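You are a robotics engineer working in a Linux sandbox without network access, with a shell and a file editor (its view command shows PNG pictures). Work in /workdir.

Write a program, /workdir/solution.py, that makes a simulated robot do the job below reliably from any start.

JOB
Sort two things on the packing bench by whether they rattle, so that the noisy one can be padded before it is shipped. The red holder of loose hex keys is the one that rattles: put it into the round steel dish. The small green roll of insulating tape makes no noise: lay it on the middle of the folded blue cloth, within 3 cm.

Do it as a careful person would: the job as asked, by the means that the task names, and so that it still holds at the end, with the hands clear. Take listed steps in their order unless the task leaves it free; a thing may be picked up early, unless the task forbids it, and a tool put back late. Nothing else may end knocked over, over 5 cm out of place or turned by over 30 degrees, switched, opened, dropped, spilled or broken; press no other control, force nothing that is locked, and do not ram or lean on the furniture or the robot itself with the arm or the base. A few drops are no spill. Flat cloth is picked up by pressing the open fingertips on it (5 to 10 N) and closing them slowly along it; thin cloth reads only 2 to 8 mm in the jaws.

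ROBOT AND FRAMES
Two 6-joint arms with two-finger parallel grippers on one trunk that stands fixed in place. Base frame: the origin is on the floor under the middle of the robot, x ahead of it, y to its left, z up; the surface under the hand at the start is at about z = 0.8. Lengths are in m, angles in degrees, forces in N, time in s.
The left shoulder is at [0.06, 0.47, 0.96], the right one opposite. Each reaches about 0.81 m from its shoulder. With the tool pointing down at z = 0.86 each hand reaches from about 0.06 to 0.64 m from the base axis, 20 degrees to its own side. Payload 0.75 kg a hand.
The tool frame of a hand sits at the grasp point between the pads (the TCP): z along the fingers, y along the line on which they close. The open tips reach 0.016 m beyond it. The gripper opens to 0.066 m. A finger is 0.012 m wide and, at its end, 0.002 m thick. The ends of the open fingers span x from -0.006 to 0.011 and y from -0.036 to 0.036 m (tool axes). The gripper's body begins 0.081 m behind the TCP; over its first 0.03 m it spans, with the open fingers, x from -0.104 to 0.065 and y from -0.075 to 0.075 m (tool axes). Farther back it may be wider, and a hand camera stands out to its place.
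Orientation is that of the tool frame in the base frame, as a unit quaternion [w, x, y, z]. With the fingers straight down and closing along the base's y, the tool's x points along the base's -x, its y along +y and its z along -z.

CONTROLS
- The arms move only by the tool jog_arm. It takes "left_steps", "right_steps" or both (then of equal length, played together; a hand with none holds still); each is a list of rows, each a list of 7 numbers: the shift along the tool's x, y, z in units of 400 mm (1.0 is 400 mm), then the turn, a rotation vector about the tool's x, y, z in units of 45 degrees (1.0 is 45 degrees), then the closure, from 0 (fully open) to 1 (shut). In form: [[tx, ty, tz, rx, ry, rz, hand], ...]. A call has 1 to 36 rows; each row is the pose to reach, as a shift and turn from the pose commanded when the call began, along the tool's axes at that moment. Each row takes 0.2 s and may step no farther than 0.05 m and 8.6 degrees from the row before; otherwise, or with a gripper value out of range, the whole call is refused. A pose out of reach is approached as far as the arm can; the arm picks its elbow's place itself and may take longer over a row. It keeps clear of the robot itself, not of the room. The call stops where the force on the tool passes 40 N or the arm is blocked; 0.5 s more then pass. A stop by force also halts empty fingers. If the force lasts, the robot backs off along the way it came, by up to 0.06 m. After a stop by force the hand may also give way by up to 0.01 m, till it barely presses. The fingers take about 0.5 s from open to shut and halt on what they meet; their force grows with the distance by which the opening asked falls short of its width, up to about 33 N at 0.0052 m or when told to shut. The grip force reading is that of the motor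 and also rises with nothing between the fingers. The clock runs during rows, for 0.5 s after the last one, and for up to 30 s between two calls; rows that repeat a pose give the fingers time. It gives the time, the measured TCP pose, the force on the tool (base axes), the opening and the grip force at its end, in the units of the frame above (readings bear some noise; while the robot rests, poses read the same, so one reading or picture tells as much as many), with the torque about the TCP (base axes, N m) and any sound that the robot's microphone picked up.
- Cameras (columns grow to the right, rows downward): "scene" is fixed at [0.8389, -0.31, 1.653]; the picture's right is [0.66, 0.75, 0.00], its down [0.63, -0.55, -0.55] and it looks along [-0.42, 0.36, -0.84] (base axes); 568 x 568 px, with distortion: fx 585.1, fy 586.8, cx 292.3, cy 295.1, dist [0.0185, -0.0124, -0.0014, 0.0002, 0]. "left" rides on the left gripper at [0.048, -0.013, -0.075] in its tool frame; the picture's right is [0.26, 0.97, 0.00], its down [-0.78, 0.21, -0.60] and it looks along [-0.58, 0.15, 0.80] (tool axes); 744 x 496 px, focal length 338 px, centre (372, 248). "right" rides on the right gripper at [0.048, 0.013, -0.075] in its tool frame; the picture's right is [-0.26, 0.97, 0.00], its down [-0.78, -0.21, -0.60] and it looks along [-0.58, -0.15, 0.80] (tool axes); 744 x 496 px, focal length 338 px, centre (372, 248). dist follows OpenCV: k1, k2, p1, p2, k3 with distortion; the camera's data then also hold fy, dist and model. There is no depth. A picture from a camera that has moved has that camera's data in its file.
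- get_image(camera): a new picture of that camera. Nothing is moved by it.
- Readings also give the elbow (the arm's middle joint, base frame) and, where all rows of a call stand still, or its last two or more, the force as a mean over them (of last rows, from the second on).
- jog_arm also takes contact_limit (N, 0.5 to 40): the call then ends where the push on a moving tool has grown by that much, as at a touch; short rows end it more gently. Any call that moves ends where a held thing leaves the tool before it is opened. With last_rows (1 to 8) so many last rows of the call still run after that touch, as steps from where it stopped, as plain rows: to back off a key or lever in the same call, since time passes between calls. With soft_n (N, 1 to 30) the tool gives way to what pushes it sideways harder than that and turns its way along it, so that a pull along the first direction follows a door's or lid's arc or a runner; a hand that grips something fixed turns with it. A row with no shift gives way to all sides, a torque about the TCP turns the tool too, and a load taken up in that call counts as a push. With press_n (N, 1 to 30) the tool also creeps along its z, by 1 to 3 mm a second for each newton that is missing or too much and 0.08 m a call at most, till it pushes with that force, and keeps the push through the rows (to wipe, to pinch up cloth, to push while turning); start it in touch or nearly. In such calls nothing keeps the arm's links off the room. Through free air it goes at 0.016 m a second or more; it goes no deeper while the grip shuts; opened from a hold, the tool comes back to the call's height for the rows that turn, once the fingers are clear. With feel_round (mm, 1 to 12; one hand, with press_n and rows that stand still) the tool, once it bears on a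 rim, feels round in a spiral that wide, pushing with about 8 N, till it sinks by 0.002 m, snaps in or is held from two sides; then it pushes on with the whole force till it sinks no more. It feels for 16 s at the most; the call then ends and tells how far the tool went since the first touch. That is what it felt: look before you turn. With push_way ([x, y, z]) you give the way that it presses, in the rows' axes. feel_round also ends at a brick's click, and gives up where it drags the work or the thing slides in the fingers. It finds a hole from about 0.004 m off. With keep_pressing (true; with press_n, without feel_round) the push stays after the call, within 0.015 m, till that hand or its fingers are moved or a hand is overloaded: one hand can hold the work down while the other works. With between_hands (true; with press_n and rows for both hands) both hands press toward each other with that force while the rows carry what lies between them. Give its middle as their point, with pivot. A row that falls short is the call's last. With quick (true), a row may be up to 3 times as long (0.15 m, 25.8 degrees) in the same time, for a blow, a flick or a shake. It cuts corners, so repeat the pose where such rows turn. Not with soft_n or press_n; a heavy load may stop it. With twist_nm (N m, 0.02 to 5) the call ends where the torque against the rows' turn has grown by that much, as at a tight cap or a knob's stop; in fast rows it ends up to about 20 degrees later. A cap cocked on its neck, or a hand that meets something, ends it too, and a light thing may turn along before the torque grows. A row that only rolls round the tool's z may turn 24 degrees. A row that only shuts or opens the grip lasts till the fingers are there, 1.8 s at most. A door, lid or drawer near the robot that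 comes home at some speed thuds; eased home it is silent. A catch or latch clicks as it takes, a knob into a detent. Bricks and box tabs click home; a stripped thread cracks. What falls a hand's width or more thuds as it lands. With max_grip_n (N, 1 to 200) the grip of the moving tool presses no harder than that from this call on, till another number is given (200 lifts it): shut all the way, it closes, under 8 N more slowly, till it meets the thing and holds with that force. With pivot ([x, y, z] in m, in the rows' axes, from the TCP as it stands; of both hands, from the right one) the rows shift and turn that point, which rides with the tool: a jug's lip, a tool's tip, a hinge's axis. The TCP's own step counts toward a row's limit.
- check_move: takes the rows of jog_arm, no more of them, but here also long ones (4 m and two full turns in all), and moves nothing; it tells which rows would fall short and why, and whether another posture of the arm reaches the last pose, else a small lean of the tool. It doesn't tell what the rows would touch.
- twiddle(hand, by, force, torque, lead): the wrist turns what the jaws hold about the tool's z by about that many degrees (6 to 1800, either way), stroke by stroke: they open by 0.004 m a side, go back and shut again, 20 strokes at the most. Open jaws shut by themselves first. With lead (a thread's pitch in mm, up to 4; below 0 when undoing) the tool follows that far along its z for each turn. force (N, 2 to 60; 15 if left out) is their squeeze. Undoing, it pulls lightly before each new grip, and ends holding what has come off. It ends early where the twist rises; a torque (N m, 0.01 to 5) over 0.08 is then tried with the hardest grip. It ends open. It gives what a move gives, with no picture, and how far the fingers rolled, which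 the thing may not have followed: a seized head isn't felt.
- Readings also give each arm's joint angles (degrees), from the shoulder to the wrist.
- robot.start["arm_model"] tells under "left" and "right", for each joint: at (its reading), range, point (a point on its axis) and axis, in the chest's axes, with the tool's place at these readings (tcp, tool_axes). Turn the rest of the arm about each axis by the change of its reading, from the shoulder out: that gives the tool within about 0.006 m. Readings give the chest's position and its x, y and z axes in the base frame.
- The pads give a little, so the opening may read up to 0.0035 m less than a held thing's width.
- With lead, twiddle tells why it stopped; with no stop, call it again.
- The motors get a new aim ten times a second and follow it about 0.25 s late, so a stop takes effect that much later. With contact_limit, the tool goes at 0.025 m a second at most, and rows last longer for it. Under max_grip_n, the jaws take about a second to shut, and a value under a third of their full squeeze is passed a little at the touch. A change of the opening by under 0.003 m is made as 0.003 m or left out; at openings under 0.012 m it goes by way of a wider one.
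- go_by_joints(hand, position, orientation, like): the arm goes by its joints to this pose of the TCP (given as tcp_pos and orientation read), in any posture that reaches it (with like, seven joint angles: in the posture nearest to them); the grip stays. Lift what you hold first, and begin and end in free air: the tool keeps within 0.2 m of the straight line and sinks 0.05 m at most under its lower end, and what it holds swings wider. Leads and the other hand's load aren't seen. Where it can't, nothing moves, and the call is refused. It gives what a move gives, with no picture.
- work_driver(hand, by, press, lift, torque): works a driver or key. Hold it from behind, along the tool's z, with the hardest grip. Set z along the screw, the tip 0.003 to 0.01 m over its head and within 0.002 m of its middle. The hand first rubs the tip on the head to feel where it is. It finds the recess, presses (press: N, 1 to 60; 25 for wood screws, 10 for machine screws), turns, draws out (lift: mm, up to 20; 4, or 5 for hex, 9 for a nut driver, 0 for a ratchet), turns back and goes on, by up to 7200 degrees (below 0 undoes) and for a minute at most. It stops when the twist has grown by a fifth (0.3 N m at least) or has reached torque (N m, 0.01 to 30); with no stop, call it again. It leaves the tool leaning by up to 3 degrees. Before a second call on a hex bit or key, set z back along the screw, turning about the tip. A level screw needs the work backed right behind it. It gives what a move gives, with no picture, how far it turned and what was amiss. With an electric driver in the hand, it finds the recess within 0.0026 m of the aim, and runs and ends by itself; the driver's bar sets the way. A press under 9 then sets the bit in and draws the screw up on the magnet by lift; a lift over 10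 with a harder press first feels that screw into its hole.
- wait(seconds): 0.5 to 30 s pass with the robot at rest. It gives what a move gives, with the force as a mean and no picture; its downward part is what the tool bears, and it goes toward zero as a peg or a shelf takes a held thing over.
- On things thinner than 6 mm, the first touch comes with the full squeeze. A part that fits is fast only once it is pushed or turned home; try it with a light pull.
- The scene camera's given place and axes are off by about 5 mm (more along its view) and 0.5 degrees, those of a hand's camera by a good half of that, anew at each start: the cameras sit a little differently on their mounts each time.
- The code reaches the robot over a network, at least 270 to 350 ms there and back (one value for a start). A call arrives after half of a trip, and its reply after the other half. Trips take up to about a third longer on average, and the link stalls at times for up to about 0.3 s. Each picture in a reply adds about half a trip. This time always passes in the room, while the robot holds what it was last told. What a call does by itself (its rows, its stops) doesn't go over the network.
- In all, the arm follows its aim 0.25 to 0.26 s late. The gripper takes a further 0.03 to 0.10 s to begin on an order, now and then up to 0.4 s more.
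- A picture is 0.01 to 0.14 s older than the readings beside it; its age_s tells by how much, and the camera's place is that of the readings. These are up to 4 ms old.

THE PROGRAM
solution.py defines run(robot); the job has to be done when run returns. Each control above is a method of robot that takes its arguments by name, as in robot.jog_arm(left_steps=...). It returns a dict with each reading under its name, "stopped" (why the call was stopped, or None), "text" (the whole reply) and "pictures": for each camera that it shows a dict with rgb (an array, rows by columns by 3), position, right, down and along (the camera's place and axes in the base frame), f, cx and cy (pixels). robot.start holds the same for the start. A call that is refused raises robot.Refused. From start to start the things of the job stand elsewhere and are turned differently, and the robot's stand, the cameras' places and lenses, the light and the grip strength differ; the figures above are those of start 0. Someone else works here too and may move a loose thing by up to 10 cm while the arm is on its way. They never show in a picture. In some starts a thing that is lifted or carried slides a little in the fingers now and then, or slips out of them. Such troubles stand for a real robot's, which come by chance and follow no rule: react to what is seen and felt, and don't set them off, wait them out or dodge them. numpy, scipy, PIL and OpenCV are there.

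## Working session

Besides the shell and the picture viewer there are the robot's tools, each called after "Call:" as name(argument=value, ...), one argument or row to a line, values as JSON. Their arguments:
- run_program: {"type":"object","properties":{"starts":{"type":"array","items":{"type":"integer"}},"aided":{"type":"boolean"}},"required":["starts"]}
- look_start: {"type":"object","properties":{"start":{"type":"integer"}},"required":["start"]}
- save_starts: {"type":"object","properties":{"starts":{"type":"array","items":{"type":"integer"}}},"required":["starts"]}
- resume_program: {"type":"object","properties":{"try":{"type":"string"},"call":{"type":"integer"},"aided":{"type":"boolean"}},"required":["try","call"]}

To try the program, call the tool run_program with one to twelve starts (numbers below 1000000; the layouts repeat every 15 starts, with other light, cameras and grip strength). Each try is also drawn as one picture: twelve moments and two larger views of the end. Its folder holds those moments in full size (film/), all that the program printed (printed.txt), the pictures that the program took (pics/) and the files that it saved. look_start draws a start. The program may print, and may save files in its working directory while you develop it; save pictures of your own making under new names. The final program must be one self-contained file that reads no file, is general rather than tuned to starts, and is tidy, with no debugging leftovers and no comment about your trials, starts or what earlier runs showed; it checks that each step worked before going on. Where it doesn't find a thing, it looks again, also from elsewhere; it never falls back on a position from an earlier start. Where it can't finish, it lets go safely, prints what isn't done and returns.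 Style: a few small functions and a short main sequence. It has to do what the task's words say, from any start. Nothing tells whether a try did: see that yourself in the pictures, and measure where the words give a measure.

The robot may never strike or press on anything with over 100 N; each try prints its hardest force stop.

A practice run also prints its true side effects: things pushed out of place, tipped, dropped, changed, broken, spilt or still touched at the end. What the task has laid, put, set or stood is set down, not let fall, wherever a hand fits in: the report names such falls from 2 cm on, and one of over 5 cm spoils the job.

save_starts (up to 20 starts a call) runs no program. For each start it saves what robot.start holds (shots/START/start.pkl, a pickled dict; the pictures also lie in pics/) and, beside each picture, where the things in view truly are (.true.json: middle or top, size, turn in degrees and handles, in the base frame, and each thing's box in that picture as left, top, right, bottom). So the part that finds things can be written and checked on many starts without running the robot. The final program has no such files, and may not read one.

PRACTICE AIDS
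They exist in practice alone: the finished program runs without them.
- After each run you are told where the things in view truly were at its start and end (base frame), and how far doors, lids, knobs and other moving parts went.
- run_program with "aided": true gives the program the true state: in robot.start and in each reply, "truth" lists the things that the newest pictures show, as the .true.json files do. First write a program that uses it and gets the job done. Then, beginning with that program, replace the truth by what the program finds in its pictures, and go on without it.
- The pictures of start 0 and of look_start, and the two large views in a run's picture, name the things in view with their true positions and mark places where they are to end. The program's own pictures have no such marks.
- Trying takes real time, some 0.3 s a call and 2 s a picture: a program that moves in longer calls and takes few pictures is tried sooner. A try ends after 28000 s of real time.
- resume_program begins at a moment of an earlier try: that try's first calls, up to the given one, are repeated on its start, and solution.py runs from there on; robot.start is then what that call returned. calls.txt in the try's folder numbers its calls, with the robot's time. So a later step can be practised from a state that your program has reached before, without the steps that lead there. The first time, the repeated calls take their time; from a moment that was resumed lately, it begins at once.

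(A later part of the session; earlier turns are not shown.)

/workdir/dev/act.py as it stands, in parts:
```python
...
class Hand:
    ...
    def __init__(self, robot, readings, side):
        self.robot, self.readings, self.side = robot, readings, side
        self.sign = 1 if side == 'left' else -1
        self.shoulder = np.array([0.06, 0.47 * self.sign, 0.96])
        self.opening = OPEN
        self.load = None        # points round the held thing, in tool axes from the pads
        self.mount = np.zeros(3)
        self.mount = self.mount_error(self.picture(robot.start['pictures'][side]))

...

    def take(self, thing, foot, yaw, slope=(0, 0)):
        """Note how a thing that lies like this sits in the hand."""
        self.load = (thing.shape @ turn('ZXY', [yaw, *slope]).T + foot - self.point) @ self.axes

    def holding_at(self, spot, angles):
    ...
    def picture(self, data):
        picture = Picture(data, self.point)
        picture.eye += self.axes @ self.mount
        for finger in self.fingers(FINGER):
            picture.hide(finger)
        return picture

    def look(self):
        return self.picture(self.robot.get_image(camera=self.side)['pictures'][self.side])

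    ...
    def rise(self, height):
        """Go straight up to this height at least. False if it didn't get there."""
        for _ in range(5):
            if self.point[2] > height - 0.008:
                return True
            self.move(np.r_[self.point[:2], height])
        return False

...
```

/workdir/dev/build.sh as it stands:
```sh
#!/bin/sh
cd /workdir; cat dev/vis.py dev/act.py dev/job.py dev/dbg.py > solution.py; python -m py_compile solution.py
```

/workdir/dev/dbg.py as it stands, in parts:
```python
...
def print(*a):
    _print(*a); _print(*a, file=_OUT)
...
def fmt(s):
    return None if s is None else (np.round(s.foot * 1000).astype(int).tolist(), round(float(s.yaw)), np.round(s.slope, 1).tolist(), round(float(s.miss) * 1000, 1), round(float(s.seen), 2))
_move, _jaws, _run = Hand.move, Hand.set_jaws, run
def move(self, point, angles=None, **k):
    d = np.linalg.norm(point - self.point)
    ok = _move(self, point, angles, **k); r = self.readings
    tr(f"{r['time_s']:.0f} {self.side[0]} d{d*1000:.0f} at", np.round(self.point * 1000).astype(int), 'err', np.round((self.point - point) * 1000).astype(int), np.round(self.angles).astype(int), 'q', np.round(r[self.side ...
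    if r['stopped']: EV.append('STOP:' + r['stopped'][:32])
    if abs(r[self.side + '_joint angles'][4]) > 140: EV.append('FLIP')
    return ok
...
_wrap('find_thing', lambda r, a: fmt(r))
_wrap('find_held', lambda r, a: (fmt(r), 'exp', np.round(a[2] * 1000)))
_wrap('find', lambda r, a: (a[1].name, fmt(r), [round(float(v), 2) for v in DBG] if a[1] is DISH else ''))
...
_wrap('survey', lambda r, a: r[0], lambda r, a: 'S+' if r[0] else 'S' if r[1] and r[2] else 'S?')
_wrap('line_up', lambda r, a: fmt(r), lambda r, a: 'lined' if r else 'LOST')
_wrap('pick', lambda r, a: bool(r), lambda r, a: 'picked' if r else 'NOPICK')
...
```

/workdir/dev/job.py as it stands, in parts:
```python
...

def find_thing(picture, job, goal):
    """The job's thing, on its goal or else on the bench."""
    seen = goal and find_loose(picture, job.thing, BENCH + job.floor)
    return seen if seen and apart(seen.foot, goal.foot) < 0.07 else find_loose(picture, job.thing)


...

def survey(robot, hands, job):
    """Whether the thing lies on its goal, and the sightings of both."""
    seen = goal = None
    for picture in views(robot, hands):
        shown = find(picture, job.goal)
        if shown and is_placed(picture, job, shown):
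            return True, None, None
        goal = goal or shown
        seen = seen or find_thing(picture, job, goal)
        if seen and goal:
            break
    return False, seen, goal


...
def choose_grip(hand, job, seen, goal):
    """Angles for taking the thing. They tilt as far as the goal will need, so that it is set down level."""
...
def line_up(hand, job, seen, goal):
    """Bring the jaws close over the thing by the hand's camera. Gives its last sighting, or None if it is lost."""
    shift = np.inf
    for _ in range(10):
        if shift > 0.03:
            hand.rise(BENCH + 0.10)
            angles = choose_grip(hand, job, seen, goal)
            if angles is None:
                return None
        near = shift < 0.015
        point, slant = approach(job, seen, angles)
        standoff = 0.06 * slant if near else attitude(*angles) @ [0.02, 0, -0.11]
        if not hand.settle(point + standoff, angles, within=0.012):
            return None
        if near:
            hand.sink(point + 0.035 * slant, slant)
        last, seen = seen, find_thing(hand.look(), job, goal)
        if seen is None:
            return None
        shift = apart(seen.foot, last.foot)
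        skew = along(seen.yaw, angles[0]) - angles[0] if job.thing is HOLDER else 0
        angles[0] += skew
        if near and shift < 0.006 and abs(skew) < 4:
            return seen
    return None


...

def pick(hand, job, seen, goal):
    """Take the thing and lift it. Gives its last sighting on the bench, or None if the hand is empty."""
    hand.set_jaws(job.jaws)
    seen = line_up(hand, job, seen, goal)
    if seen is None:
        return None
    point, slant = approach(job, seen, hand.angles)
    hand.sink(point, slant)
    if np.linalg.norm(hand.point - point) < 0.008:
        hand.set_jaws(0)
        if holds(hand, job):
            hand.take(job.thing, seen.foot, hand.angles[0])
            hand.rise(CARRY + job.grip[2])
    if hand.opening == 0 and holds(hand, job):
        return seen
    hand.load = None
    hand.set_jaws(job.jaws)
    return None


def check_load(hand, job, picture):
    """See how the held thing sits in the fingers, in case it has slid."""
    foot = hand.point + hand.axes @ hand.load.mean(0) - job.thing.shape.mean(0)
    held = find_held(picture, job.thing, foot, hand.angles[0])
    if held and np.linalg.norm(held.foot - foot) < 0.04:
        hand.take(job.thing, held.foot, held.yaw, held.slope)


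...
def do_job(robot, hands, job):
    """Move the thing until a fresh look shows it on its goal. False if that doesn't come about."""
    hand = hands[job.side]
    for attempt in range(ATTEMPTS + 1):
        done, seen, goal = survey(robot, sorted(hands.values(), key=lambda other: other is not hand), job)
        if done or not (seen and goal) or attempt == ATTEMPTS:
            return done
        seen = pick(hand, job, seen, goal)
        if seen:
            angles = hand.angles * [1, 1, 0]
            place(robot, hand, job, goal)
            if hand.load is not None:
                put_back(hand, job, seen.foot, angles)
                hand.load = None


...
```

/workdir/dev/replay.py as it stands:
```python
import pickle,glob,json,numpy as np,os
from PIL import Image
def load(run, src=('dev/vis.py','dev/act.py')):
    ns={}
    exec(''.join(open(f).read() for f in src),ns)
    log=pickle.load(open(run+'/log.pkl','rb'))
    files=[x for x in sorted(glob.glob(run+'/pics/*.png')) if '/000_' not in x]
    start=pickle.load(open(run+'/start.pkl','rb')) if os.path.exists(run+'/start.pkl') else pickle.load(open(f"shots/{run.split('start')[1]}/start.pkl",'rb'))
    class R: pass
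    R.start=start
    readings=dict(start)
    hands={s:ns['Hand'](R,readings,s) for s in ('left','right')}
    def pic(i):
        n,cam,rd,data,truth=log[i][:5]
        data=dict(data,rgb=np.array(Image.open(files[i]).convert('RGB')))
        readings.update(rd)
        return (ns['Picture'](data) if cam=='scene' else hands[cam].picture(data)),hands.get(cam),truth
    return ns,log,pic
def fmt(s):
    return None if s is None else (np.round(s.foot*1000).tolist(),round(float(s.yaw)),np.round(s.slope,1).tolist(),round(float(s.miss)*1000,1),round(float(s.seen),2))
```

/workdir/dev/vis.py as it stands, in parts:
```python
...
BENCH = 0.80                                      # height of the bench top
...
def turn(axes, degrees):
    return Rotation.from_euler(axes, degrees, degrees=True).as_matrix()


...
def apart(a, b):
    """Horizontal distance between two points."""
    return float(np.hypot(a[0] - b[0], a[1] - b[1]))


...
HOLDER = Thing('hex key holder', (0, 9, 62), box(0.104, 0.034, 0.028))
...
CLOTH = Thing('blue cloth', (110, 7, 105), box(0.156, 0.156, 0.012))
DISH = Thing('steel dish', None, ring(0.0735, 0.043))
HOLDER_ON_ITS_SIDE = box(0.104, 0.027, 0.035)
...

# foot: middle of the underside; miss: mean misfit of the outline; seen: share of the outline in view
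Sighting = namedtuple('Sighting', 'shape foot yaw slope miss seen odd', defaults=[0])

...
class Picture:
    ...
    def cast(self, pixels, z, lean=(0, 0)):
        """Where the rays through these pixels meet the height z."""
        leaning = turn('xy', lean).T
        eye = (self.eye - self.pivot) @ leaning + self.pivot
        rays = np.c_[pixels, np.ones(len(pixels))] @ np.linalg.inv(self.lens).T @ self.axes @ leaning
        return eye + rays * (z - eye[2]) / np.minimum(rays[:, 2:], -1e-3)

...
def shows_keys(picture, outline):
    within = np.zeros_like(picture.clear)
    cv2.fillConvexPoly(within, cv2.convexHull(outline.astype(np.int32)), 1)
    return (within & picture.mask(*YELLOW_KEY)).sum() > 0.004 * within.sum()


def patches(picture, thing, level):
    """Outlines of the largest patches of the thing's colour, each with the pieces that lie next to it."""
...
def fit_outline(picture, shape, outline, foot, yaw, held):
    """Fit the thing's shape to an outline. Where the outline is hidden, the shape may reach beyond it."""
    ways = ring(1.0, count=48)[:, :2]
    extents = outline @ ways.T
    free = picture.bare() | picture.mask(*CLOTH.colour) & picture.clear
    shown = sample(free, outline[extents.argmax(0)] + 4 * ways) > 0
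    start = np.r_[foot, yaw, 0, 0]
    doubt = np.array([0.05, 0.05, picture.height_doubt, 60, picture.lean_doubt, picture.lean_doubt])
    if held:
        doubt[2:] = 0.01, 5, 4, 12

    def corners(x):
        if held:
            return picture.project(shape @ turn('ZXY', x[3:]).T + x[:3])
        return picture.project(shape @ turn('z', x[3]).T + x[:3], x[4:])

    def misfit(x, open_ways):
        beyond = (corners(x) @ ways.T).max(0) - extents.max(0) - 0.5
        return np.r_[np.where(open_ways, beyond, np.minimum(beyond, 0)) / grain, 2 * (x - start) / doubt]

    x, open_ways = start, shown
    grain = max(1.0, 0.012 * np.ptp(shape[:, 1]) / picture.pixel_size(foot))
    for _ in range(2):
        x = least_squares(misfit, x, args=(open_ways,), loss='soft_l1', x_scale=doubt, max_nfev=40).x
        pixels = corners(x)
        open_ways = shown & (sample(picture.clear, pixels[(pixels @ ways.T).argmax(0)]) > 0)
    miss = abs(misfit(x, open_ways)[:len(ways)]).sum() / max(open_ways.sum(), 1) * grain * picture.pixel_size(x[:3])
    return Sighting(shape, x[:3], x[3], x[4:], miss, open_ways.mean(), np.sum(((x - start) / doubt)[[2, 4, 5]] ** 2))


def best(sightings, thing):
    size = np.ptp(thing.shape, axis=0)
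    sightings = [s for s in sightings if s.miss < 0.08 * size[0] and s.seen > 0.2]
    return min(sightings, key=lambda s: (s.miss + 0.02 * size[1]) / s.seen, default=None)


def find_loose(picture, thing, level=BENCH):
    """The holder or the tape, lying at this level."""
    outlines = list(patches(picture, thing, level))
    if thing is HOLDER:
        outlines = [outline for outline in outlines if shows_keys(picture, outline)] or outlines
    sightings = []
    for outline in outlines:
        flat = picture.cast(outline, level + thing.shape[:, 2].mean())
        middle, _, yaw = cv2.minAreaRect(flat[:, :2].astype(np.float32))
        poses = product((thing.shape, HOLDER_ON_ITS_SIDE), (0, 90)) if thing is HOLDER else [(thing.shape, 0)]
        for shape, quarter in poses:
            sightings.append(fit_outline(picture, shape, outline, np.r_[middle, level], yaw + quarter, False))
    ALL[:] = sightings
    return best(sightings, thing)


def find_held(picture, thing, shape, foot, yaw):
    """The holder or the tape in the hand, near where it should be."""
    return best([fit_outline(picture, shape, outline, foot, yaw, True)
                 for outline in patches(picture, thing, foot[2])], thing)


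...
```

```bash
cd /workdir && python - <<'EOF'
p='dev/vis.py'; s=open(p).read()
s=s.replace("'shape foot yaw slope miss seen odd', defaults=[0])","'shape foot yaw slope miss seen')")
s=s.replace("# foot: middle of the underside; miss:","# shape: that of the thing as it lies; foot: middle of its underside;\n# miss:")
s=s.replace('''    return Sighting(shape, x[:3], x[3], x[4:], miss, open_ways.mean(), np.sum(((x - start) / doubt)[[2, 4, 5]] ** 2))''',
'''    oddness = np.sum(((x - start) / doubt)[[2, 4, 5]] ** 2)         # of the height and lean that the fit needs
    return Sighting(shape, x[:3], x[3], x[4:], miss + 2e-5 * oddness, open_ways.mean())''')
a=s.index('def find_loose'); b=s.index('def find_held')
s=s[:a]+'''def find_loose(picture, thing, level=BENCH, shape=None):
    """The holder or the tape, lying at this level. `shape` tells how it lies, where that is known."""
    outlines = list(patches(picture, thing, level))
    shapes, quarters = [thing.shape if shape is None else shape], [0]
    if thing is HOLDER:
        outlines = [outline for outline in outlines if shows_keys(picture, outline)] or outlines
        shapes, quarters = shapes + [HOLDER_ON_ITS_SIDE] * (shape is None), [0, 90]
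    sightings = []
    for outline, shape, quarter in product(outlines, shapes, quarters):
        flat = picture.cast(outline, level + shape[:, 2].mean())
        middle, _, yaw = cv2.minAreaRect(flat[:, :2].astype(np.float32))
        sightings.append(fit_outline(picture, shape, outline, np.r_[middle, level], yaw + quarter, False))
    return best(sightings, thing)


'''+s[b:]
s=s.replace("ALL=[]\n","")
open(p,'w').write(s)

p='dev/act.py'; s=open(p).read()
s=s.replace('''    def take(self, thing, foot, yaw, slope=(0, 0)):
        """Note how a thing that lies like this sits in the hand."""
        self.load = (thing.shape @ turn('ZXY', [yaw, *slope]).T + foot - self.point) @ self.axes
''','''    def take(self, seen):
        """Note how the thing that was seen like this sits in the hand."""
        self.shape = seen.shape
        self.load = (seen.shape @ turn('ZXY', [seen.yaw, *seen.slope]).T + seen.foot - self.point) @ self.axes
''')
s=s.replace('''        self.load = None        # points round the held thing, in tool axes from the pads
''','''        self.shape = None       # of the held thing
        self.load = None        # the same points in tool axes, from the pads
''')
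open(p,'w').write(s)

p='dev/job.py'; s=open(p).read()
a=s.index('def find_thing'); b=s.index('def survey')
s=s[:a]+'''def find_thing(picture, job, goal, shape=None):
    """The job's thing, on its goal or else on the bench."""
    seen = goal and find_loose(picture, job.thing, BENCH + job.floor, shape)
    if seen:
        top = (goal.shape @ turn('z', goal.yaw).T + goal.foot)[:, :2].astype(np.float32)
        if cv2.pointPolygonTest(cv2.convexHull(top), tuple(seen.foot[:2]), False) > 0:
            return seen
    return find_loose(picture, job.thing, BENCH, shape)


def is_placed(picture, job, goal):
    """Whether the tape is near the cloth's middle, or a large red patch wholly within the dish's rim."""
    if job.goal is CLOTH:
        seen = find_thing(picture, job, goal)
        return seen is not None and apart(seen.foot, goal.foot) < 0.02
    for outline in patches(picture, HOLDER, BENCH + job.floor):
        flat = (picture.cast(outline, goal.foot[2] + DISH.shape[0, 2], goal.slope) - goal.foot)[:, :2]
        if np.linalg.norm(flat, axis=1).max() < 0.081 and cv2.contourArea(cv2.convexHull(np.float32(flat))) > 0.0012:
            return True
    return False


'''+s[b:]
s=s.replace('''    shift = np.inf
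    for _ in range(10):
        if shift > 0.03:
            hand.rise(BENCH + 0.10)
            angles = choose_grip(hand, job, seen, goal)
            if angles is None:
                return None
        near = shift < 0.015
''','''    shift = np.inf
    for _ in range(10):
        if shift > 0.03:
            hand.rise(BENCH + 0.10)
            angles, near = choose_grip(hand, job, seen, goal), False
            if angles is None:
                return None
        near = near or shift < 0.015
''')
s=s.replace("last, seen = seen, find_thing(hand.look(), job, goal)","last, seen = seen, find_thing(hand.look(), job, goal, seen.shape if near else None)")
s=s.replace('''def pick(hand, job, seen, goal):
    """Take the thing and lift it. Gives its last sighting on the bench, or None if the hand is empty."""''','''def pick(hand, job, seen, goal, leeway):
    """Take the thing, at most `leeway` off the grip, and lift it. Gives where it lay; None if the hand is empty."""''')
s=s.replace("if np.linalg.norm(hand.point - point) < 0.008:","if np.linalg.norm(hand.point - point) < leeway:")
s=s.replace("hand.take(job.thing, seen.foot, hand.angles[0])","hand.take(seen._replace(yaw=hand.angles[0], slope=(0, 0)))")
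s=s.replace("- job.thing.shape.mean(0)\n    held = find_held(picture, job.thing, foot, hand.angles[0])","- hand.shape.mean(0)\n    held = find_held(picture, job.thing, hand.shape, foot, hand.angles[0])")
s=s.replace("hand.take(job.thing, held.foot, held.yaw, held.slope)","hand.take(held)")
s=s.replace("seen = pick(hand, job, seen, goal)","seen = pick(hand, job, seen, goal, leeway=0.008 + 0.0025 * attempt)")
open(p,'w').write(s)
p='dev/dbg.py'; s=open(p).read()
s=s.replace("np.round(a[2] * 1000)","np.round(a[3] * 1000)")
s=s.replace("round(float(s.seen), 2))","round(float(s.seen), 2), 'SIDE' if s.shape is HOLDER_ON_ITS_SIDE else '')")
s=s.replace("'STOP:' + r['stopped'][:32]","'SLIP' if 'left the tool' in r['stopped'] else 'STOP:' + r['stopped'][28:60]")
s=s.replace("lambda r, a: 'lined' if r else 'LOST'","lambda r, a: ('side' if r.shape is HOLDER_ON_ITS_SIDE else 'lined') if r else 'LOST'")
open(p,'w').write(s)
EOF
sh dev/build.sh
cat > dev/t_placed2.py <<'EOF'
import sys; sys.path.insert(0,'dev')
from replay import *
import cv2
for run in sorted(glob.glob(sys.argv[1] if len(sys.argv)>1 else 'runs/00[789]_*')):
    if not os.path.exists(run+'/log.pkl'): continue
    ns,log,pic=load(run,('dev/vis.py','dev/act.py','dev/job.py')); last=None
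    for i,l in enumerate(log):
        if l[1]!='scene': continue
        T={t['name'][:4]:t['centre'] for t in l[4] or []}
        if 'hex ' not in T or 'stee' not in T or T['hex ']==last or ns['apart'](T['hex '],T['stee'])>0.16: continue
        last=T['hex ']
        p,h,t=pic(i); g=ns['find_dish'](p)
        if not g: continue
        ar=[round(cv2.contourArea(cv2.convexHull(np.float32(p.cast(o,0.843)[:,:2])))*1e4) for o in ns['patches'](p,ns['HOLDER'],0.814)]
        print(run,i,round(ns['apart'](T['hex '],T['stee']),3),ns['is_placed'](p,ns['JOBS'][0],g),max(ar))
EOF
python dev/t_placed2.py
```

```text
runs/007_start0 11 0.001 True 76
runs/007_start10 5 0.048 False 53
runs/007_start10 10 0.142 False 53
runs/007_start10 15 0.138 False 53
runs/007_start10 20 0.136 False 53
runs/007_start10 29 0.005 True 53
runs/007_start7 7 0.005 True 109
runs/008_start10 21 0.004 True 53
runs/008_start11 12 0.008 True 93
runs/008_start13 8 0.005 True 81
runs/008_start20 6 0.003 True 53
runs/008_start3 5 0.097 False 85
runs/008_start3 8 0.002 True 79
runs/008_start4 8 0.003 True 69
runs/009_start12 6 0.011 True 102
runs/009_start12 15 0.009 True 100
runs/009_start12 25 0.01 True 99
runs/009_start19 8 0.006 True 91
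runs/009_start25 13 0.005 True 39
runs/009_start5 5 0.091 False 59
runs/009_start5 7 0.003 True 86
runs/009_start6 5 0.1 False 49
runs/009_start6 7 0.011 True 50
runs/009_start8 6 0.092 False 52
runs/009_start8 8 0.009 True 76
runs/009_start9 8 0.089 False 45
runs/009_start9 10 0.01 True 87
```

Call:
run_program(
  starts=[2,12,15,16,17,18,21,22,23,24,26,27],
  aided=true,
)

```text
start 2: the program ran to its end; ended at 173 s after 82 calls; force stops 0; side effects: none; picture: runs/010_start2/film.png
truly, at the start (base frame, m): hex key set middle [0.399, 0.179, 0.814], turned 131.0 degrees; steel parts dish middle [0.613, 0.207, 0.821], turned -151.0 degrees; insulating tape middle [0.271, -0.017, 0.809], turned 113.0 degrees; folded cleaning cloth middle [0.382, -0.21, 0.81], turned -171.0 degrees; tare key middle [0.645, -0.375, 0.85], slid to -0.0 (shut 0.0, open 0.002)
truly, at the end (base frame, m): hex key set middle [0.612, 0.213, 0.828], turned 157.0 degrees; steel parts dish middle [0.613, 0.207, 0.821], turned -151.0 degrees; insulating tape middle [0.39, -0.216, 0.83], turned 87.0 degrees; folded cleaning cloth middle [0.381, -0.212, 0.81], turned -171.0 degrees; pen middle [0.53, 0.5, 0.805], turned -96.0 degrees; tare key middle [0.645, -0.375, 0.85], slid to -0.0 (shut 0.0, open 0.002); shipping label middle [0.54, -0.64, 0.801], turned -85.0 degrees
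truly, parts that move: tare key slides from 0 (shut) to 2 (open) mm: -0 at the start, -0 to -0 on the way, -0 at the end
S grip18 lined picked down S+ S grip0 lined picked down S+ S+ S+ | pics 16 calls 82 t 164.9

start 12: the program ran to its end; ended at 178 s after 87 calls; force stops 0; side effects: none; picture: runs/010_start12/film.png
truly, at the start (base frame, m): hex key set middle [0.371, 0.115, 0.814], turned -61.0 degrees; steel parts dish middle [0.685, 0.298, 0.821], turned 41.0 degrees; insulating tape middle [0.403, -0.026, 0.809], turned 159.0 degrees; folded cleaning cloth middle [0.575, -0.1, 0.81], turned -14.0 degrees
truly, at the end (base frame, m): hex key set middle [0.687, 0.312, 0.828], turned -7.0 degrees; steel parts dish middle [0.687, 0.302, 0.821], turned 46.0 degrees; insulating tape middle [0.571, -0.098, 0.83], turned 159.0 degrees; folded cleaning cloth middle [0.57, -0.101, 0.81], turned -14.0 degrees
S grip24 lined picked down S+ S grip27 lined picked down S+ S+ S+ | pics 16 calls 87 t 174.1

start 15: the program ran to its end; ended at 196 s after 94 calls; force stops 0; side effects: none; picture: runs/010_start15/film.png
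truly, at the start (base frame, m): hex key set middle [0.375, 0.106, 0.814], turned -51.0 degrees; steel parts dish middle [0.565, 0.213, 0.821], turned -47.0 degrees; insulating tape middle [0.334, -0.113, 0.809], turned 151.0 degrees; folded cleaning cloth middle [0.564, -0.161, 0.81], turned 175.0 degrees
truly, at the end (base frame, m): hex key set middle [0.566, 0.212, 0.828], turned -26.0 degrees; steel parts dish middle [0.565, 0.213, 0.821], turned -47.0 degrees; insulating tape middle [0.559, -0.163, 0.83], turned 134.0 degrees; folded cleaning cloth middle [0.564, -0.161, 0.81], turned 175.0 degrees
truly, parts that move: tare key slides from 0 (shut) to 2 (open) mm: -0 at the start, -0 to -0 on the way, -0 at the end
S grip6 grip9 lined picked down S+ S grip18 lined picked down S+ S+ S+ | pics 17 calls 94 t 191.9

start 16: the program ran to its end; ended at 172 s after 80 calls; force stops 0; side effects: none; picture: runs/010_start16/film.png
truly, at the start (base frame, m): hex key set middle [0.353, 0.154, 0.814], turned 135.0 degrees; steel parts dish middle [0.597, 0.078, 0.821], turned 138.0 degrees; insulating tape middle [0.257, -0.053, 0.809], turned 160.0 degrees; folded cleaning cloth middle [0.363, -0.236, 0.81], turned 180.0 degrees; tare key middle [0.645, -0.375, 0.85], slid to -0.0 (shut 0.0, open 0.002)
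truly, at the end (base frame, m): hex key set middle [0.595, 0.084, 0.828], turned 147.0 degrees; steel parts dish middle [0.597, 0.078, 0.821], turned 138.0 degrees; insulating tape middle [0.364, -0.247, 0.83], turned 129.0 degrees; folded cleaning cloth middle [0.363, -0.236, 0.81], turned 180.0 degrees; tare key middle [0.645, -0.375, 0.85], slid to -0.0 (shut 0.0, open 0.002); shipping label middle [0.54, -0.64, 0.801], turned -85.0 degrees
truly, parts that move: tare key slides from 0 (shut) to 2 (open) mm: -0 at the start, -0 to -0 on the way, -0 at the end
S grip24 lined picked down S+ S grip0 lined picked down S+ S+ S+ | pics 14 calls 80 t 167.1

start 17: the program ran to its end; ended at 166 s after 78 calls; force stops 0; side effects: none; picture: runs/010_start17/film.png
truly, at the start (base frame, m): hex key set middle [0.399, 0.179, 0.814], turned 131.0 degrees; steel parts dish middle [0.613, 0.207, 0.821], turned -151.0 degrees; insulating tape middle [0.271, -0.017, 0.809], turned 113.0 degrees; folded cleaning cloth middle [0.382, -0.21, 0.81], turned -171.0 degrees
truly, at the end (base frame, m): hex key set middle [0.613, 0.212, 0.828], turned 157.0 degrees; steel parts dish middle [0.613, 0.207, 0.821], turned -151.0 degrees; insulating tape middle [0.394, -0.213, 0.83], turned 90.0 degrees; folded cleaning cloth middle [0.382, -0.21, 0.81], turned -171.0 degrees; pen middle [0.53, 0.5, 0.805], turned -96.0 degrees; marker pen middle [0.6, 0.48, 0.809], turned -82.0 degrees; tare key middle [0.645, -0.375, 0.85], slid to -0.0 (shut 0.0, open 0.002); shipping label middle [0.54, -0.64, 0.801], turned -85.0 degrees
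truly, parts that move: tare key slides from 0 (shut) to 2 (open) mm: -0 at the start, -0 to -0 on the way, -0 at the end
S grip18 lined picked down S+ S grip0 lined picked down S+ S+ S+ | pics 14 calls 78 t 159.3

start 18: the program ran to its end; ended at 203 s after 102 calls; force stops 0; side effects: none; picture: runs/010_start18/film.png
truly, at the start (base frame, m): hex key set middle [0.34, 0.128, 0.814], turned -151.0 degrees; steel parts dish middle [0.522, 0.142, 0.821], turned 62.0 degrees; insulating tape middle [0.472, -0.059, 0.809], turned 155.0 degrees; folded cleaning cloth middle [0.415, -0.219, 0.81], turned 170.0 degrees
truly, at the end (base frame, m): hex key set middle [0.525, 0.138, 0.828], turned 143.0 degrees; steel parts dish middle [0.522, 0.142, 0.821], turned 63.0 degrees; insulating tape middle [0.41, -0.221, 0.83], turned 144.0 degrees; folded cleaning cloth middle [0.412, -0.217, 0.81], turned 170.0 degrees
truly, parts that move: tare key slides from 0 (shut) to 2 (open) mm: -0 at the start, -0 to -0 on the way, -0 at the end
S grip9 grip9 lined picked down S+ S grip15 lined picked down S+ S+ S+ | pics 20 calls 102 t 200.2

start 21: the program ran to its end; ended at 317 s after 152 calls; force stops 0; side effects: none; picture: runs/010_start21/film.png
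truly, at the start (base frame, m): hex key set middle [0.399, 0.158, 0.814], turned -147.0 degrees; steel parts dish middle [0.572, 0.123, 0.821], turned 22.0 degrees; insulating tape middle [0.532, -0.061, 0.809], turned 0.0 degrees; folded cleaning cloth middle [0.481, -0.335, 0.81], turned 110.0 degrees; tare key middle [0.695, -0.325, 0.85], slid to -0.0 (shut 0.0, open 0.002)
truly, at the end (base frame, m): hex key set middle [0.575, 0.131, 0.828], turned 148.0 degrees; steel parts dish middle [0.574, 0.122, 0.821], turned 22.0 degrees; insulating tape middle [0.477, -0.335, 0.83], turned -27.0 degrees; folded cleaning cloth middle [0.481, -0.335, 0.81], turned 110.0 degrees; shipping label middle [0.59, -0.59, 0.801], turned -85.0 degrees
truly, parts that move: tare key slides from 0 (shut) to 2 (open) mm: -0 at the start, -0 to -0 on the way, -0 at the end
S grip15 lined picked SLIP PUTBACK S grip15 lined NOPICK S grip18 lined NOPICK S grip18 lined picked down S+ S grip21 lined picked down S+ S+ S+ | pics 30 calls 152 t 313.7

start 22: the program ran to its end; ended at 212 s after 103 calls; force stops 0; side effects: none; picture: runs/010_start22/film.png
truly, at the start (base frame, m): hex key set middle [0.278, 0.157, 0.814], turned -57.0 degrees; steel parts dish middle [0.607, 0.11, 0.821], turned 33.0 degrees; insulating tape middle [0.297, -0.021, 0.809], turned 90.0 degrees; folded cleaning cloth middle [0.467, -0.335, 0.81], turned -140.0 degrees; tare key middle [0.645, -0.325, 0.85], slid to -0.0 (shut 0.0, open 0.002)
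truly, at the end (base frame, m): hex key set middle [0.603, 0.108, 0.828], turned -35.0 degrees; steel parts dish middle [0.607, 0.11, 0.821], turned 33.0 degrees; insulating tape middle [0.461, -0.334, 0.83], turned 42.0 degrees; folded cleaning cloth middle [0.467, -0.335, 0.81], turned -140.0 degrees; pen middle [0.53, 0.55, 0.805], turned -96.0 degrees; shipping label middle [0.54, -0.59, 0.801], turned -85.0 degrees; tare key middle [0.645, -0.325, 0.85], slid to -0.0 (shut 0.0, open 0.002); marker pen middle [0.6, 0.53, 0.809], turned -82.0 degrees
truly, parts that move: tare key slides from 0 (shut) to 2 (open) mm: -0 at the start, -0 to -0 on the way, -0 at the end
S grip21 lined SLIP NOPICK S grip21 lined picked down S+ S grip0 lined picked down S+ S+ S+ | pics 18 calls 103 t 207.9

start 23: the program ran to its end; ended at 186 s after 93 calls; force stops 0; side effects: none; picture: runs/010_start23/film.png
truly, at the start (base frame, m): hex key set middle [0.326, 0.253, 0.814], turned 159.0 degrees; steel parts dish middle [0.512, 0.21, 0.821], turned -161.0 degrees; insulating tape middle [0.348, -0.015, 0.809], turned -109.0 degrees; folded cleaning cloth middle [0.51, -0.118, 0.81], turned -18.0 degrees; tare key middle [0.695, -0.275, 0.85], slid to -0.0 (shut 0.0, open 0.002)
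truly, at the end (base frame, m): hex key set middle [0.513, 0.209, 0.828], turned 145.0 degrees; steel parts dish middle [0.512, 0.21, 0.821], turned -160.0 degrees; insulating tape middle [0.517, -0.12, 0.83], turned -122.0 degrees; folded cleaning cloth middle [0.51, -0.118, 0.81], turned -18.0 degrees; shipping label middle [0.59, -0.54, 0.801], turned -85.0 degrees
truly, parts that move: tare key slides from 0 (shut) to 2 (open) mm: -0 at the start, -0 to -0 on the way, -0 at the end
S grip0 grip0 lined picked down S+ S grip12 lined picked down S+ S+ S+ | pics 17 calls 93 t 182.1

start 24: the program ran to its end; ended at 216 s after 108 calls; force stops 0; side effects: none; picture: runs/010_start24/film.png
truly, at the start (base frame, m): hex key set middle [0.315, 0.213, 0.814], turned -57.0 degrees; steel parts dish middle [0.557, 0.274, 0.821], turned 24.0 degrees; insulating tape middle [0.325, -0.01, 0.809], turned 5.0 degrees; folded cleaning cloth middle [0.38, -0.222, 0.81], turned 104.0 degrees
truly, at the end (base frame, m): hex key set middle [0.561, 0.286, 0.828], turned -17.0 degrees; steel parts dish middle [0.557, 0.274, 0.821], turned 24.0 degrees; insulating tape middle [0.365, -0.231, 0.83], turned -21.0 degrees; folded cleaning cloth middle [0.38, -0.222, 0.81], turned 104.0 degrees; pen middle [0.58, 0.55, 0.805], turned -96.0 degrees; shipping label middle [0.59, -0.59, 0.801], turned -85.0 degrees
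S grip0 grip0 lined picked down S+ S grip0 lined picked down S+ S+ S+ | pics 21 calls 108 t 211.6

start 26: the program ran to its end; ended at 214 s after 103 calls; force stops 0; side effects: none; picture: runs/010_start26/film.png
truly, at the start (base frame, m): hex key set middle [0.443, 0.222, 0.814], turned -61.0 degrees; steel parts dish middle [0.679, 0.201, 0.821], turned -2.0 degrees; insulating tape middle [0.504, 0.006, 0.809], turned 147.0 degrees; folded cleaning cloth middle [0.34, -0.12, 0.81], turned -7.0 degrees
truly, at the end (base frame, m): hex key set middle [0.69, 0.217, 0.828], turned -21.0 degrees; steel parts dish middle [0.685, 0.204, 0.821], turned 1.0 degrees; insulating tape middle [0.342, -0.121, 0.83], turned 145.0 degrees; folded cleaning cloth middle [0.34, -0.12, 0.81], turned -7.0 degrees; tare key middle [0.645, -0.275, 0.85], slid to -0.0 (shut 0.0, open 0.002); shipping label middle [0.63, -0.53, 0.801], turned -94.0 degrees
truly, parts that move: tare key slides from 0 (shut) to 2 (open) mm: -0 at the start, -0 to -0 on the way, -0 at the end
S grip33 lined SLIP NOPICK S grip36 lined picked down S+ S grip30 lined picked down S+ S+ S+ | pics 19 calls 103 t 209.4

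start 27: the program ran to its end; ended at 169 s after 82 calls; force stops 0; side effects: none; picture: runs/010_start27/film.png
truly, at the start (base frame, m): hex key set middle [0.371, 0.115, 0.814], turned -61.0 degrees; steel parts dish middle [0.685, 0.298, 0.821], turned 41.0 degrees; insulating tape middle [0.403, -0.026, 0.809], turned 159.0 degrees; folded cleaning cloth middle [0.575, -0.1, 0.81], turned -14.0 degrees
truly, at the end (base frame, m): hex key set middle [0.69, 0.303, 0.828], turned -14.0 degrees; steel parts dish middle [0.686, 0.298, 0.821], turned 41.0 degrees; insulating tape middle [0.57, -0.096, 0.83], turned 145.0 degrees; folded cleaning cloth middle [0.571, -0.098, 0.81], turned -14.0 degrees
truly, parts that move: tare key slides from 0 (shut) to 2 (open) mm: -0 at the start, -0 to -0 on the way, -0 at the end
S grip24 lined picked down S+ S grip27 lined picked down S+ S+ S+ | pics 15 calls 82 t 165.2
```

```bash
cd /workdir && sed -n '14,100p' runs/010_start21/trace.txt | grep -v TEXT | cut -c1-170
```

```text
  pic 2 left call 8 hex [0.399, 0.158, 0.814]-147.0 stee[0.572, 0.123, 0.821]22.0 insu[0.532, -0.061, 0.809]0.0 fold[0.481, -0.335, 0.81]110.0
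     find_thing ([406, 156, 804], 31, [1.0, 0.5], 0.3, 1.0, '')
25 l d55 at [380 138 883] err [ 0 -2  3] [31 15  0] q [ 90 -16  64  90] F [ 1 -2  6] w59.1 
27 l d12 at [382 141 872] err [0 0 1] [31 15  0] q [ 91 -16  62  90] F [ 1 -4  6] w59.1 
28 l d7 at [383 141 866] err [ 0 -1  1] [31 15  0] q [ 92 -17  61  90] F [ 0 -3  7] w59.1 
30 l d5 at [384 143 861] err [0 0 0] [31 15  0] q [ 92 -17  60  90] F [ 1 -3  7] w59.1 
32 l d4 at [385 143 857] err [0 0 0] [31 15  0] q [ 92 -17  60  90] F [ 1 -3  7] w59.1 
33 l d2 at [385 144 854] err [0 0 0] [31 15  0] q [ 93 -17  59  90] F [ 1 -3  6] w59.1 
  pic 3 left call 15 hex [0.399, 0.158, 0.814]-147.0 stee[0.572, 0.123, 0.821]22.0 insu[0.532, -0.061, 0.809]0.0 fold[0.481, -0.335, 0.81]110.0
     find_thing ([402, 154, 801], 30, [0.2, 0.7], 0.3, 0.75, '')
     line_up ([402, 154, 801], 30, [0.2, 0.7], 0.3, 0.75, '')
36 l d12 at [385 144 843] err [2 1 0] [31 15  0] q [ 93 -17  58  91] F [ 1 -2  5] w59.1 
38 l d10 at [385 144 832] err [-1  0  0] [31 15  0] q [ 94 -18  56  91] F [ 1 -3  6] w59.1 
39 l d7 at [386 145 825] err [-1 -1  0] [30 15  0] q [ 94 -18  55  92] F [ 1 -4  5] w59.1 
41 l d5 at [387 147 821] err [-1  1  0] [31 15  0] q [ 94 -18  54  92] F [ 0 -2  6] w59.1 
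42 l d5 at [388 148 817] err [-1  2 -1] [31 15  0] q [ 94 -18  54  92] F [-5  4  5] w59.1 
   jaws [0] 0.0356 30.6 [388. 148. 816.] 
47 l d80 at [385 152 873] err [ -3   4 -23] [30 14  3] q [ 90 -16  65  88] F [  0  -1 -11] w35.6 
49 l d23 at [386 152 895] err [ 0  0 -1] [30 14  3] q [ 88 -16  69  86] F [  1  -3 -12] w35.6 
     pick True
53 l d95 at [473 185 911] err [-1 -2 16] [-34  16  -1] q [89  1 53  0] F [-12   7  -4] w35.6 
  pic 4 left call 25 hex [0.485, 0.18, 0.912]147.0 stee[0.572, 0.123, 0.821]22.0 insu[0.532, -0.061, 0.809]0.0 fold[0.481, -0.335, 0.81]110.0
     find_held (([486, 176, 895], -36, [-0.7, -3.8], 0.3, 0.83, ''), 'exp', array([484., 174., 896.]))
     find ('steel dish', None, [0.07, 0.12, 0.58])
  pic 5 scene call 26 hex [0.485, 0.18, 0.912]147.0 stee[0.572, 0.123, 0.821]22.0 insu[0.532, -0.061, 0.809]0.0 fold[0.481, -0.335, 0.81]110.0
     find ('steel dish', ([560, 126, 800], 0, [0.0, -0.0], 0.0, 0.89, ''), [1.19, 0.89, 1.34])
59 l d90 at [543 139 918] err [-4  6  7] [-35  16   0] q [59  0 66 -1] F [ 3 -2  0] w0.0 stopped in row 9 (left hand): the held thing left the tool; the commanded pose is
     put_back None
64 l d383 at [ 292  400 1038] err [ 2  0 -2] [-17   0   0] q [115   0  86  -1] F [12 -5  3] w0.0 
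  pic 6 scene call 29 hex [0.498, 0.193, 0.814]-156.0 stee[0.572, 0.123, 0.821]22.0 insu[0.532, -0.061, 0.809]0.0 fold[0.481, -0.335, 0.81]110.0
     find ('steel dish', ([560, 125, 800], 0, [0.0, 0.0], 0.0, 0.98, ''), [1.26, 0.98, 1.28])
     is_placed False
     find_thing ([486, 191, 800], 23, [-0.0, 0.0], 1.6, 0.81, '')
     survey False
   jaws [0.06] 0.0601 0.0 [ 291.  401. 1038.] 
     choose_grip [23.21164914 15.          0.        ]
75 l d297 at [428 168 922] err [-1  2  5] [24 16  0] q [ 86 -16  67  74] F [-9 10 -2] w60.1 
  pic 7 left call 32 hex [0.498, 0.193, 0.814]-156.0 stee[0.572, 0.123, 0.821]22.0 insu[0.532, -0.061, 0.809]0.0 fold[0.481, -0.335, 0.81]110.0
     find_thing ([505, 188, 805], 22, [-0.5, -0.5], 0.3, 1.0, '')
78 l d19 at [445 163 923] err [-2 -1  1] [21 15  0] q [ 81 -15  68  70] F [-14  12  -3] w60.1 
  pic 8 left call 34 hex [0.498, 0.193, 0.814]-156.0 stee[0.572, 0.123, 0.821]22.0 insu[0.532, -0.061, 0.809]0.0 fold[0.481, -0.335, 0.81]110.0
     find_thing ([505, 191, 803], 202, [0.3, 0.3], 0.3, 1.0, '')
82 l d56 at [475 179 880] err [-1  0  1] [22 15  0] q [ 81 -15  62  68] F [-9  7  2] w60.1 
84 l d11 at [478 178 871] err [ 0 -2  1] [22 15  0] q [ 81 -15  61  68] F [-6  4  4] w60.1 
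85 l d7 at [481 180 866] err [ 2 -1  2] [22 15  0] q [ 82 -15  60  68] F [ 1 -3  6] w60.1 
87 l d5 at [481 181 863] err [0 0 1] [22 15  0] q [ 82 -15  59  68] F [ 2 -3  6] w60.1 
88 l d4 at [481 183 858] err [ 0  1 -1] [22 15  0] q [ 82 -15  59  68] F [ 1 -2  5] w60.1 
90 l d3 at [481 183 853] err [-1  1 -2] [22 15  0] q [ 83 -15  58  68] F [-4  2  4] w60.1 
  pic 9 left call 41 hex [0.498, 0.193, 0.814]-156.0 stee[0.572, 0.123, 0.821]22.0 insu[0.532, -0.061, 0.809]0.0 fold[0.481, -0.335, 0.81]110.0
     find_thing ([501, 189, 801], 21, [-0.1, 0.2], 0.3, 0.75, '')
     line_up ([501, 189, 801], 21, [-0.1, 0.2], 0.3, 0.75, '')
92 l d12 at [483 182 842] err [2 1 1] [22 15  0] q [ 83 -15  57  68] F [ 0 -1  6] w60.1 
94 l d10 at [483 182 835] err [0 0 3] [22 15  0] q [ 83 -16  56  69] F [ 0  0 11] w59.7 
96 l d3 at [483 182 835] err [ 0  0 -3] [22 15  0] q [ 83 -16  55  69] F [-3  3  6] w59.7 
   jaws [0.06] 0.0601 0.1 [483. 182. 835.] 
     pick False
100 l d65 at [479 186 875] err [ -5   4 -25] [21 14  2] q [ 80 -14  64  66] F [  0  -1 -10] w60.1 
102 l d25 at [479 185 900] err [0 0 0] [21 14  2] q [ 77 -14  68  65] F [ 3 -2 -8] w60.1 
107 l d318 at [ 291  402 1046] err [1 2 6] [-17   1  -1] q [114   1  87  -2] F [10 -4  1] w60.1 
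  pic 10 scene call 49 hex [0.498, 0.193, 0.814]-156.0 stee[0.572, 0.122, 0.821]22.0 insu[0.532, -0.061, 0.809]0.0 fold[0.481, -0.335, 0.81]110.0
     find ('steel dish', ([561, 124, 800], 0, [0.0, -0.0], 0.0, 1.0, ''), [1.27, 1.0, 1.27])
     is_placed False
     find_thing ([485, 191, 800], 203, [-0.0, 0.0], 1.4, 0.83, '')
     survey False
   jaws [0.06] 0.0601 0.1 [ 291.  403. 1046.] 
     choose_grip [23.09835481 18.          0.        ]
117 l d302 at [422 165 920] err [-1  1  5] [23 18  0] q [ 88 -19  65  78] F [-10  14  -2] w60.1 
  pic 11 left call 52 hex [0.498, 0.193, 0.814]-156.0 stee[0.572, 0.122, 0.821]22.0 insu[0.532, -0.061, 0.809]0.0 fold[0.481, -0.335, 0.81]110.0
     find_thing ([505, 189, 806], 21, [0.1, -0.2], 0.3, 0.98, '')
120 l d20 at [439 163 921] err [-2 -1  1] [22 18  0] q [ 84 -18  66  74] F [-13  12  -3] w60.1 
  pic 12 left call 54 hex [0.498, 0.193, 0.814]-156.0 stee[0.572, 0.122, 0.821]22.0 insu[0.532, -0.061, 0.809]0.0 fold[0.481, -0.335, 0.81]110.0
     find_thing ([505, 191, 805], 22, [0.7, 0.1], 0.3, 1.0, '')
124 l d54 at [472 178 881] err [-1  0 -1] [22 18  0] q [ 83 -18  61  71] F [-14  10   1] w60.1 
126 l d11 at [477 180 872] err [1 0 1] [21 18  0] q [ 83 -18  60  70] F [-14  10   1] w60.1 
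128 l d6 at [478 179 866] err [ 1 -1  1] [21 18  0] q [ 83 -18  59  70] F [-8  6  4] w60.1 
129 l d4 at [480 179 865] err [ 2 -2  2] [21 18  0] q [ 83 -18  58  70] F [ 1 -3  6] w60.1 
131 l d5 at [479 182 859] err [ 0  1 -2] [21 18  0] q [ 84 -18  57  71] F [ 3 -3  5] w60.1 
132 l d3 at [479 182 857] err [-1  1  1] [21 18  0] q [ 84 -18  57  71] F [-5  2  4] w60.1 
  pic 13 left call 61 hex [0.498, 0.193, 0.814]-156.0 stee[0.572, 0.122, 0.821]22.0 insu[0.532, -0.061, 0.809]0.0 fold[0.481, -0.335, 0.81]110.0
     find_thing ([501, 189, 802], 21, [-0.3, -0.2], 0.3, 0.75, '')
     line_up ([501, 189, 802], 21, [-0.3, -0.2], 0.3, 0.75, '')
135 l d12 at [481 181 845] err [1 1 0] [21 18  0] q [ 84 -19  56  72] F [-1  0  5] w60.1 
136 l d11 at [483 180 834] err [ 0 -2  0] [21 18  0] q [ 84 -19  54  72] F [-1 -1  6] w60.1 
138 l d7 at [484 179 833] err [-1 -3  5] [21 18  0] q [ 84 -19  54  72] F [-3 -1 12] w59.4 
140 l d5 at [484 179 833] err [ 0  0 -5] [21 18  0] q [ 84 -19  54  72] F [-3 -1  7] w59.7 
   jaws [0.06] 0.0601 0.0 [484. 179. 833.] 
```

```bash
cd /workdir && for s in 22 26; do grep -v TEXT runs/010_start$s/trace.txt | grep -B7 -A7 "left the tool" | grep "pic\|jaws\|left the" | cut -c1-150; done; for s in 12 26 24; do echo == $s; grep -v TEXT runs/010_start$s/trace.txt | awk '/pick True/{f=1} f{print} /set_down/{f=0}' | grep "pic \|find\|jaws" | cut -c1-190; done
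```

```text
   jaws [0] 0.0356 33.5 [275. 172. 817.] 
46 l d79 at [274 175 885] err [ -2   3 -11] [-54  19   0] q [126  -1  34   1] F [ 1 -1  0] w0.0 stopped in row 9 (left hand): the held thing left the 
   jaws [0.06] 0.0601 0.0 [272. 177. 898.] 
     pick False
  pic 3 scene call 25 hex [0.279, 0.165, 0.814]-62.0 stee[0.607, 0.11, 0.821]33.0 insu[0.297, -0.021, 0.809]90.0 fold[0.467, -0.335, 0.81]-140.0
   jaws [0] 0.0355 33.1 [431. 231. 817.] 
48 l d16 at [428 232 899] err [1 0 3] [-64  31  -1] q [115  36  37 -66] F [0 2 0] w0.0 stopped in row 6 (left hand): the held thing left the tool; the
   jaws [0.06] 0.06 0.1 [429. 232. 899.] 
     pick False
  pic 3 scene call 24 hex [0.468, 0.262, 0.814]-50.0 stee[0.679, 0.201, 0.821]-2.0 insu[0.504, 0.006, 0.809]147.0 fold[0.34, -0.12, 0.81]-7.0
== 12
  pic 4 left call 24 hex [0.605, 0.33, 0.91]-11.0 stee[0.685, 0.298, 0.821]41.0 insu[0.403, -0.026, 0.809]159.0 fold[0.575, -0.1, 0.81]-14.0
     find_held (([604, 324, 894], -14, [-0.5, -2.6], 0.3, 0.98, ''), 'exp', array([602., 326., 896.]))
     find ('steel dish', ([676, 300, 800], 0, [0.6, 0.3], 0.0, 0.18, ''), [0.28, 0.18, 1.54])
  pic 5 left call 26 hex [0.677, 0.309, 0.909]-12.0 stee[0.685, 0.298, 0.821]41.0 insu[0.403, -0.026, 0.809]159.0 fold[0.575, -0.1, 0.81]-14.0
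     find ('steel dish', ([688, 302, 801], 0, [0.7, -1.0], 0.0, 0.36, ''), [0.54, 0.36, 1.49])
   jaws [0.0517] 0.051 0.1 [659. 305. 826.] 
  pic 11 right call 67 hex [0.687, 0.312, 0.828]-7.0 stee[0.687, 0.302, 0.821]46.0 insu[0.519, -0.152, 0.902]155.0 fold[0.575, -0.1, 0.81]-14.0
     find_held (([520, -156, 892], 51, [0.5, -2.0], 0.1, 0.62, ''), 'exp', array([ 521., -157.,  891.]))
     find ('blue cloth', ([577, -103, 800], 76, [-1.0, -0.2], 2.0, 0.44, ''), '')
  pic 12 right call 69 hex [0.687, 0.312, 0.828]-7.0 stee[0.687, 0.302, 0.821]46.0 insu[0.578, -0.102, 0.912]154.0 fold[0.575, -0.1, 0.81]-14.0
     find ('blue cloth', ([576, -99, 800], 73, [0.1, -0.3], 0.4, 0.3, ''), '')
   jaws [0.0304] 0.0303 0.0 [560. -86. 832.] 
== 26
  pic 6 left call 43 hex [0.597, 0.246, 0.914]-19.0 stee[0.679, 0.201, 0.821]-2.0 insu[0.504, 0.006, 0.809]147.0 fold[0.34, -0.12, 0.81]-7.0
     find_held (([589, 236, 898], -32, [1.8, 1.4], 0.8, 0.38, ''), 'exp', array([594., 242., 900.]))
     find ('steel dish', ([673, 199, 798], 0, [-0.1, -0.9], 0.0, 0.24, ''), [0.28, 0.24, 1.19])
  pic 7 left call 45 hex [0.679, 0.209, 0.911]-20.0 stee[0.679, 0.201, 0.821]-2.0 insu[0.504, 0.006, 0.809]147.0 fold[0.34, -0.12, 0.81]-7.0
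     find ('steel dish', ([691, 208, 796], 0, [1.3, -1.9], 0.0, 0.28, ''), [0.35, 0.28, 1.25])
  pic 8 left call 47 hex [0.699, 0.215, 0.912]-20.0 stee[0.679, 0.201, 0.821]-2.0 insu[0.504, 0.006, 0.809]147.0 fold[0.34, -0.12, 0.81]-7.0
     find ('steel dish', ([678, 206, 797], 0, [-0.2, 0.3], 0.0, 0.21, ''), [0.33, 0.21, 1.58])
   jaws [0.0515] 0.052 1.1 [678. 225. 835.] 
  pic 14 right call 85 hex [0.69, 0.217, 0.828]-21.0 stee[0.685, 0.204, 0.821]1.0 insu[0.26, -0.158, 0.91]143.0 fold[0.34, -0.12, 0.81]-7.0
     find_held (([268, -169, 894], 37, [-1.1, -10.2], 0.1, 0.62, ''), 'exp', array([ 265., -172.,  893.]))
     find ('blue cloth', ([345, -137, 800], 82, [1.1, -1.2], 1.9, 0.45, ''), '')
  pic 15 right call 87 hex [0.69, 0.217, 0.828]-21.0 stee[0.685, 0.204, 0.821]1.0 insu[0.337, -0.127, 0.918]142.0 fold[0.34, -0.12, 0.81]-7.0
     find ('blue cloth', ([354, -130, 800], 84, [0.2, -6.8], 1.2, 0.31, ''), '')
   jaws [0.0294] 0.0294 0.0 [ 334. -116.  835.] 
== 24
  pic 7 left call 47 hex [0.465, 0.31, 0.908]-19.0 stee[0.557, 0.274, 0.821]24.0 insu[0.325, -0.01, 0.809]5.0 fold[0.38, -0.222, 0.81]104.0
     find_held (([465, 310, 892], -22, [1.1, 3.0], 0.3, 0.98, ''), 'exp', array([467., 310., 890.]))
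     find ('steel dish', None, [0.08, 0.07, 1.22])
  pic 8 scene call 48 hex [0.465, 0.31, 0.908]-19.0 stee[0.557, 0.274, 0.821]24.0 insu[0.325, -0.01, 0.809]5.0 fold[0.38, -0.222, 0.81]104.0
     find ('steel dish', ([552, 280, 800], 0, [0.0, -0.0], 0.0, 0.96, ''), [1.17, 0.96, 1.22])
  pic 9 left call 50 hex [0.553, 0.282, 0.916]-18.0 stee[0.557, 0.274, 0.821]24.0 insu[0.325, -0.01, 0.809]5.0 fold[0.38, -0.222, 0.81]104.0
     find ('steel dish', ([561, 283, 801], 0, [1.5, -0.2], 0.0, 0.38, ''), [0.57, 0.38, 1.52])
   jaws [0.0514] 0.0515 0.0 [547. 288. 827.] 
  pic 15 right call 89 hex [0.561, 0.286, 0.828]-17.0 stee[0.557, 0.274, 0.821]24.0 insu[0.298, -0.264, 0.898]-20.0 fold[0.38, -0.222, 0.81]104.0
     find_held (([300, -270, 886], 39, [0.1, -0.9], 0.2, 0.65, ''), 'exp', array([ 300., -270.,  886.]))
     find ('blue cloth', None, '')
  pic 16 scene call 90 hex [0.561, 0.286, 0.828]-17.0 stee[0.557, 0.274, 0.821]24.0 insu[0.298, -0.264, 0.898]-20.0 fold[0.38, -0.222, 0.81]104.0
     find ('blue cloth', ([369, -217, 800], 14, [-0.0, 0.0], 3.4, 0.99, ''), '')
  pic 17 right call 92 hex [0.561, 0.286, 0.828]-17.0 stee[0.557, 0.274, 0.821]24.0 insu[0.365, -0.212, 0.906]-20.0 fold[0.38, -0.222, 0.81]104.0
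     find ('blue cloth', ([367, -236, 800], 12, [-0.4, 0.1], 0.7, 0.29, ''), '')
   jaws [0.0296] 0.0297 0.1 [ 352. -218.  832.] 
```

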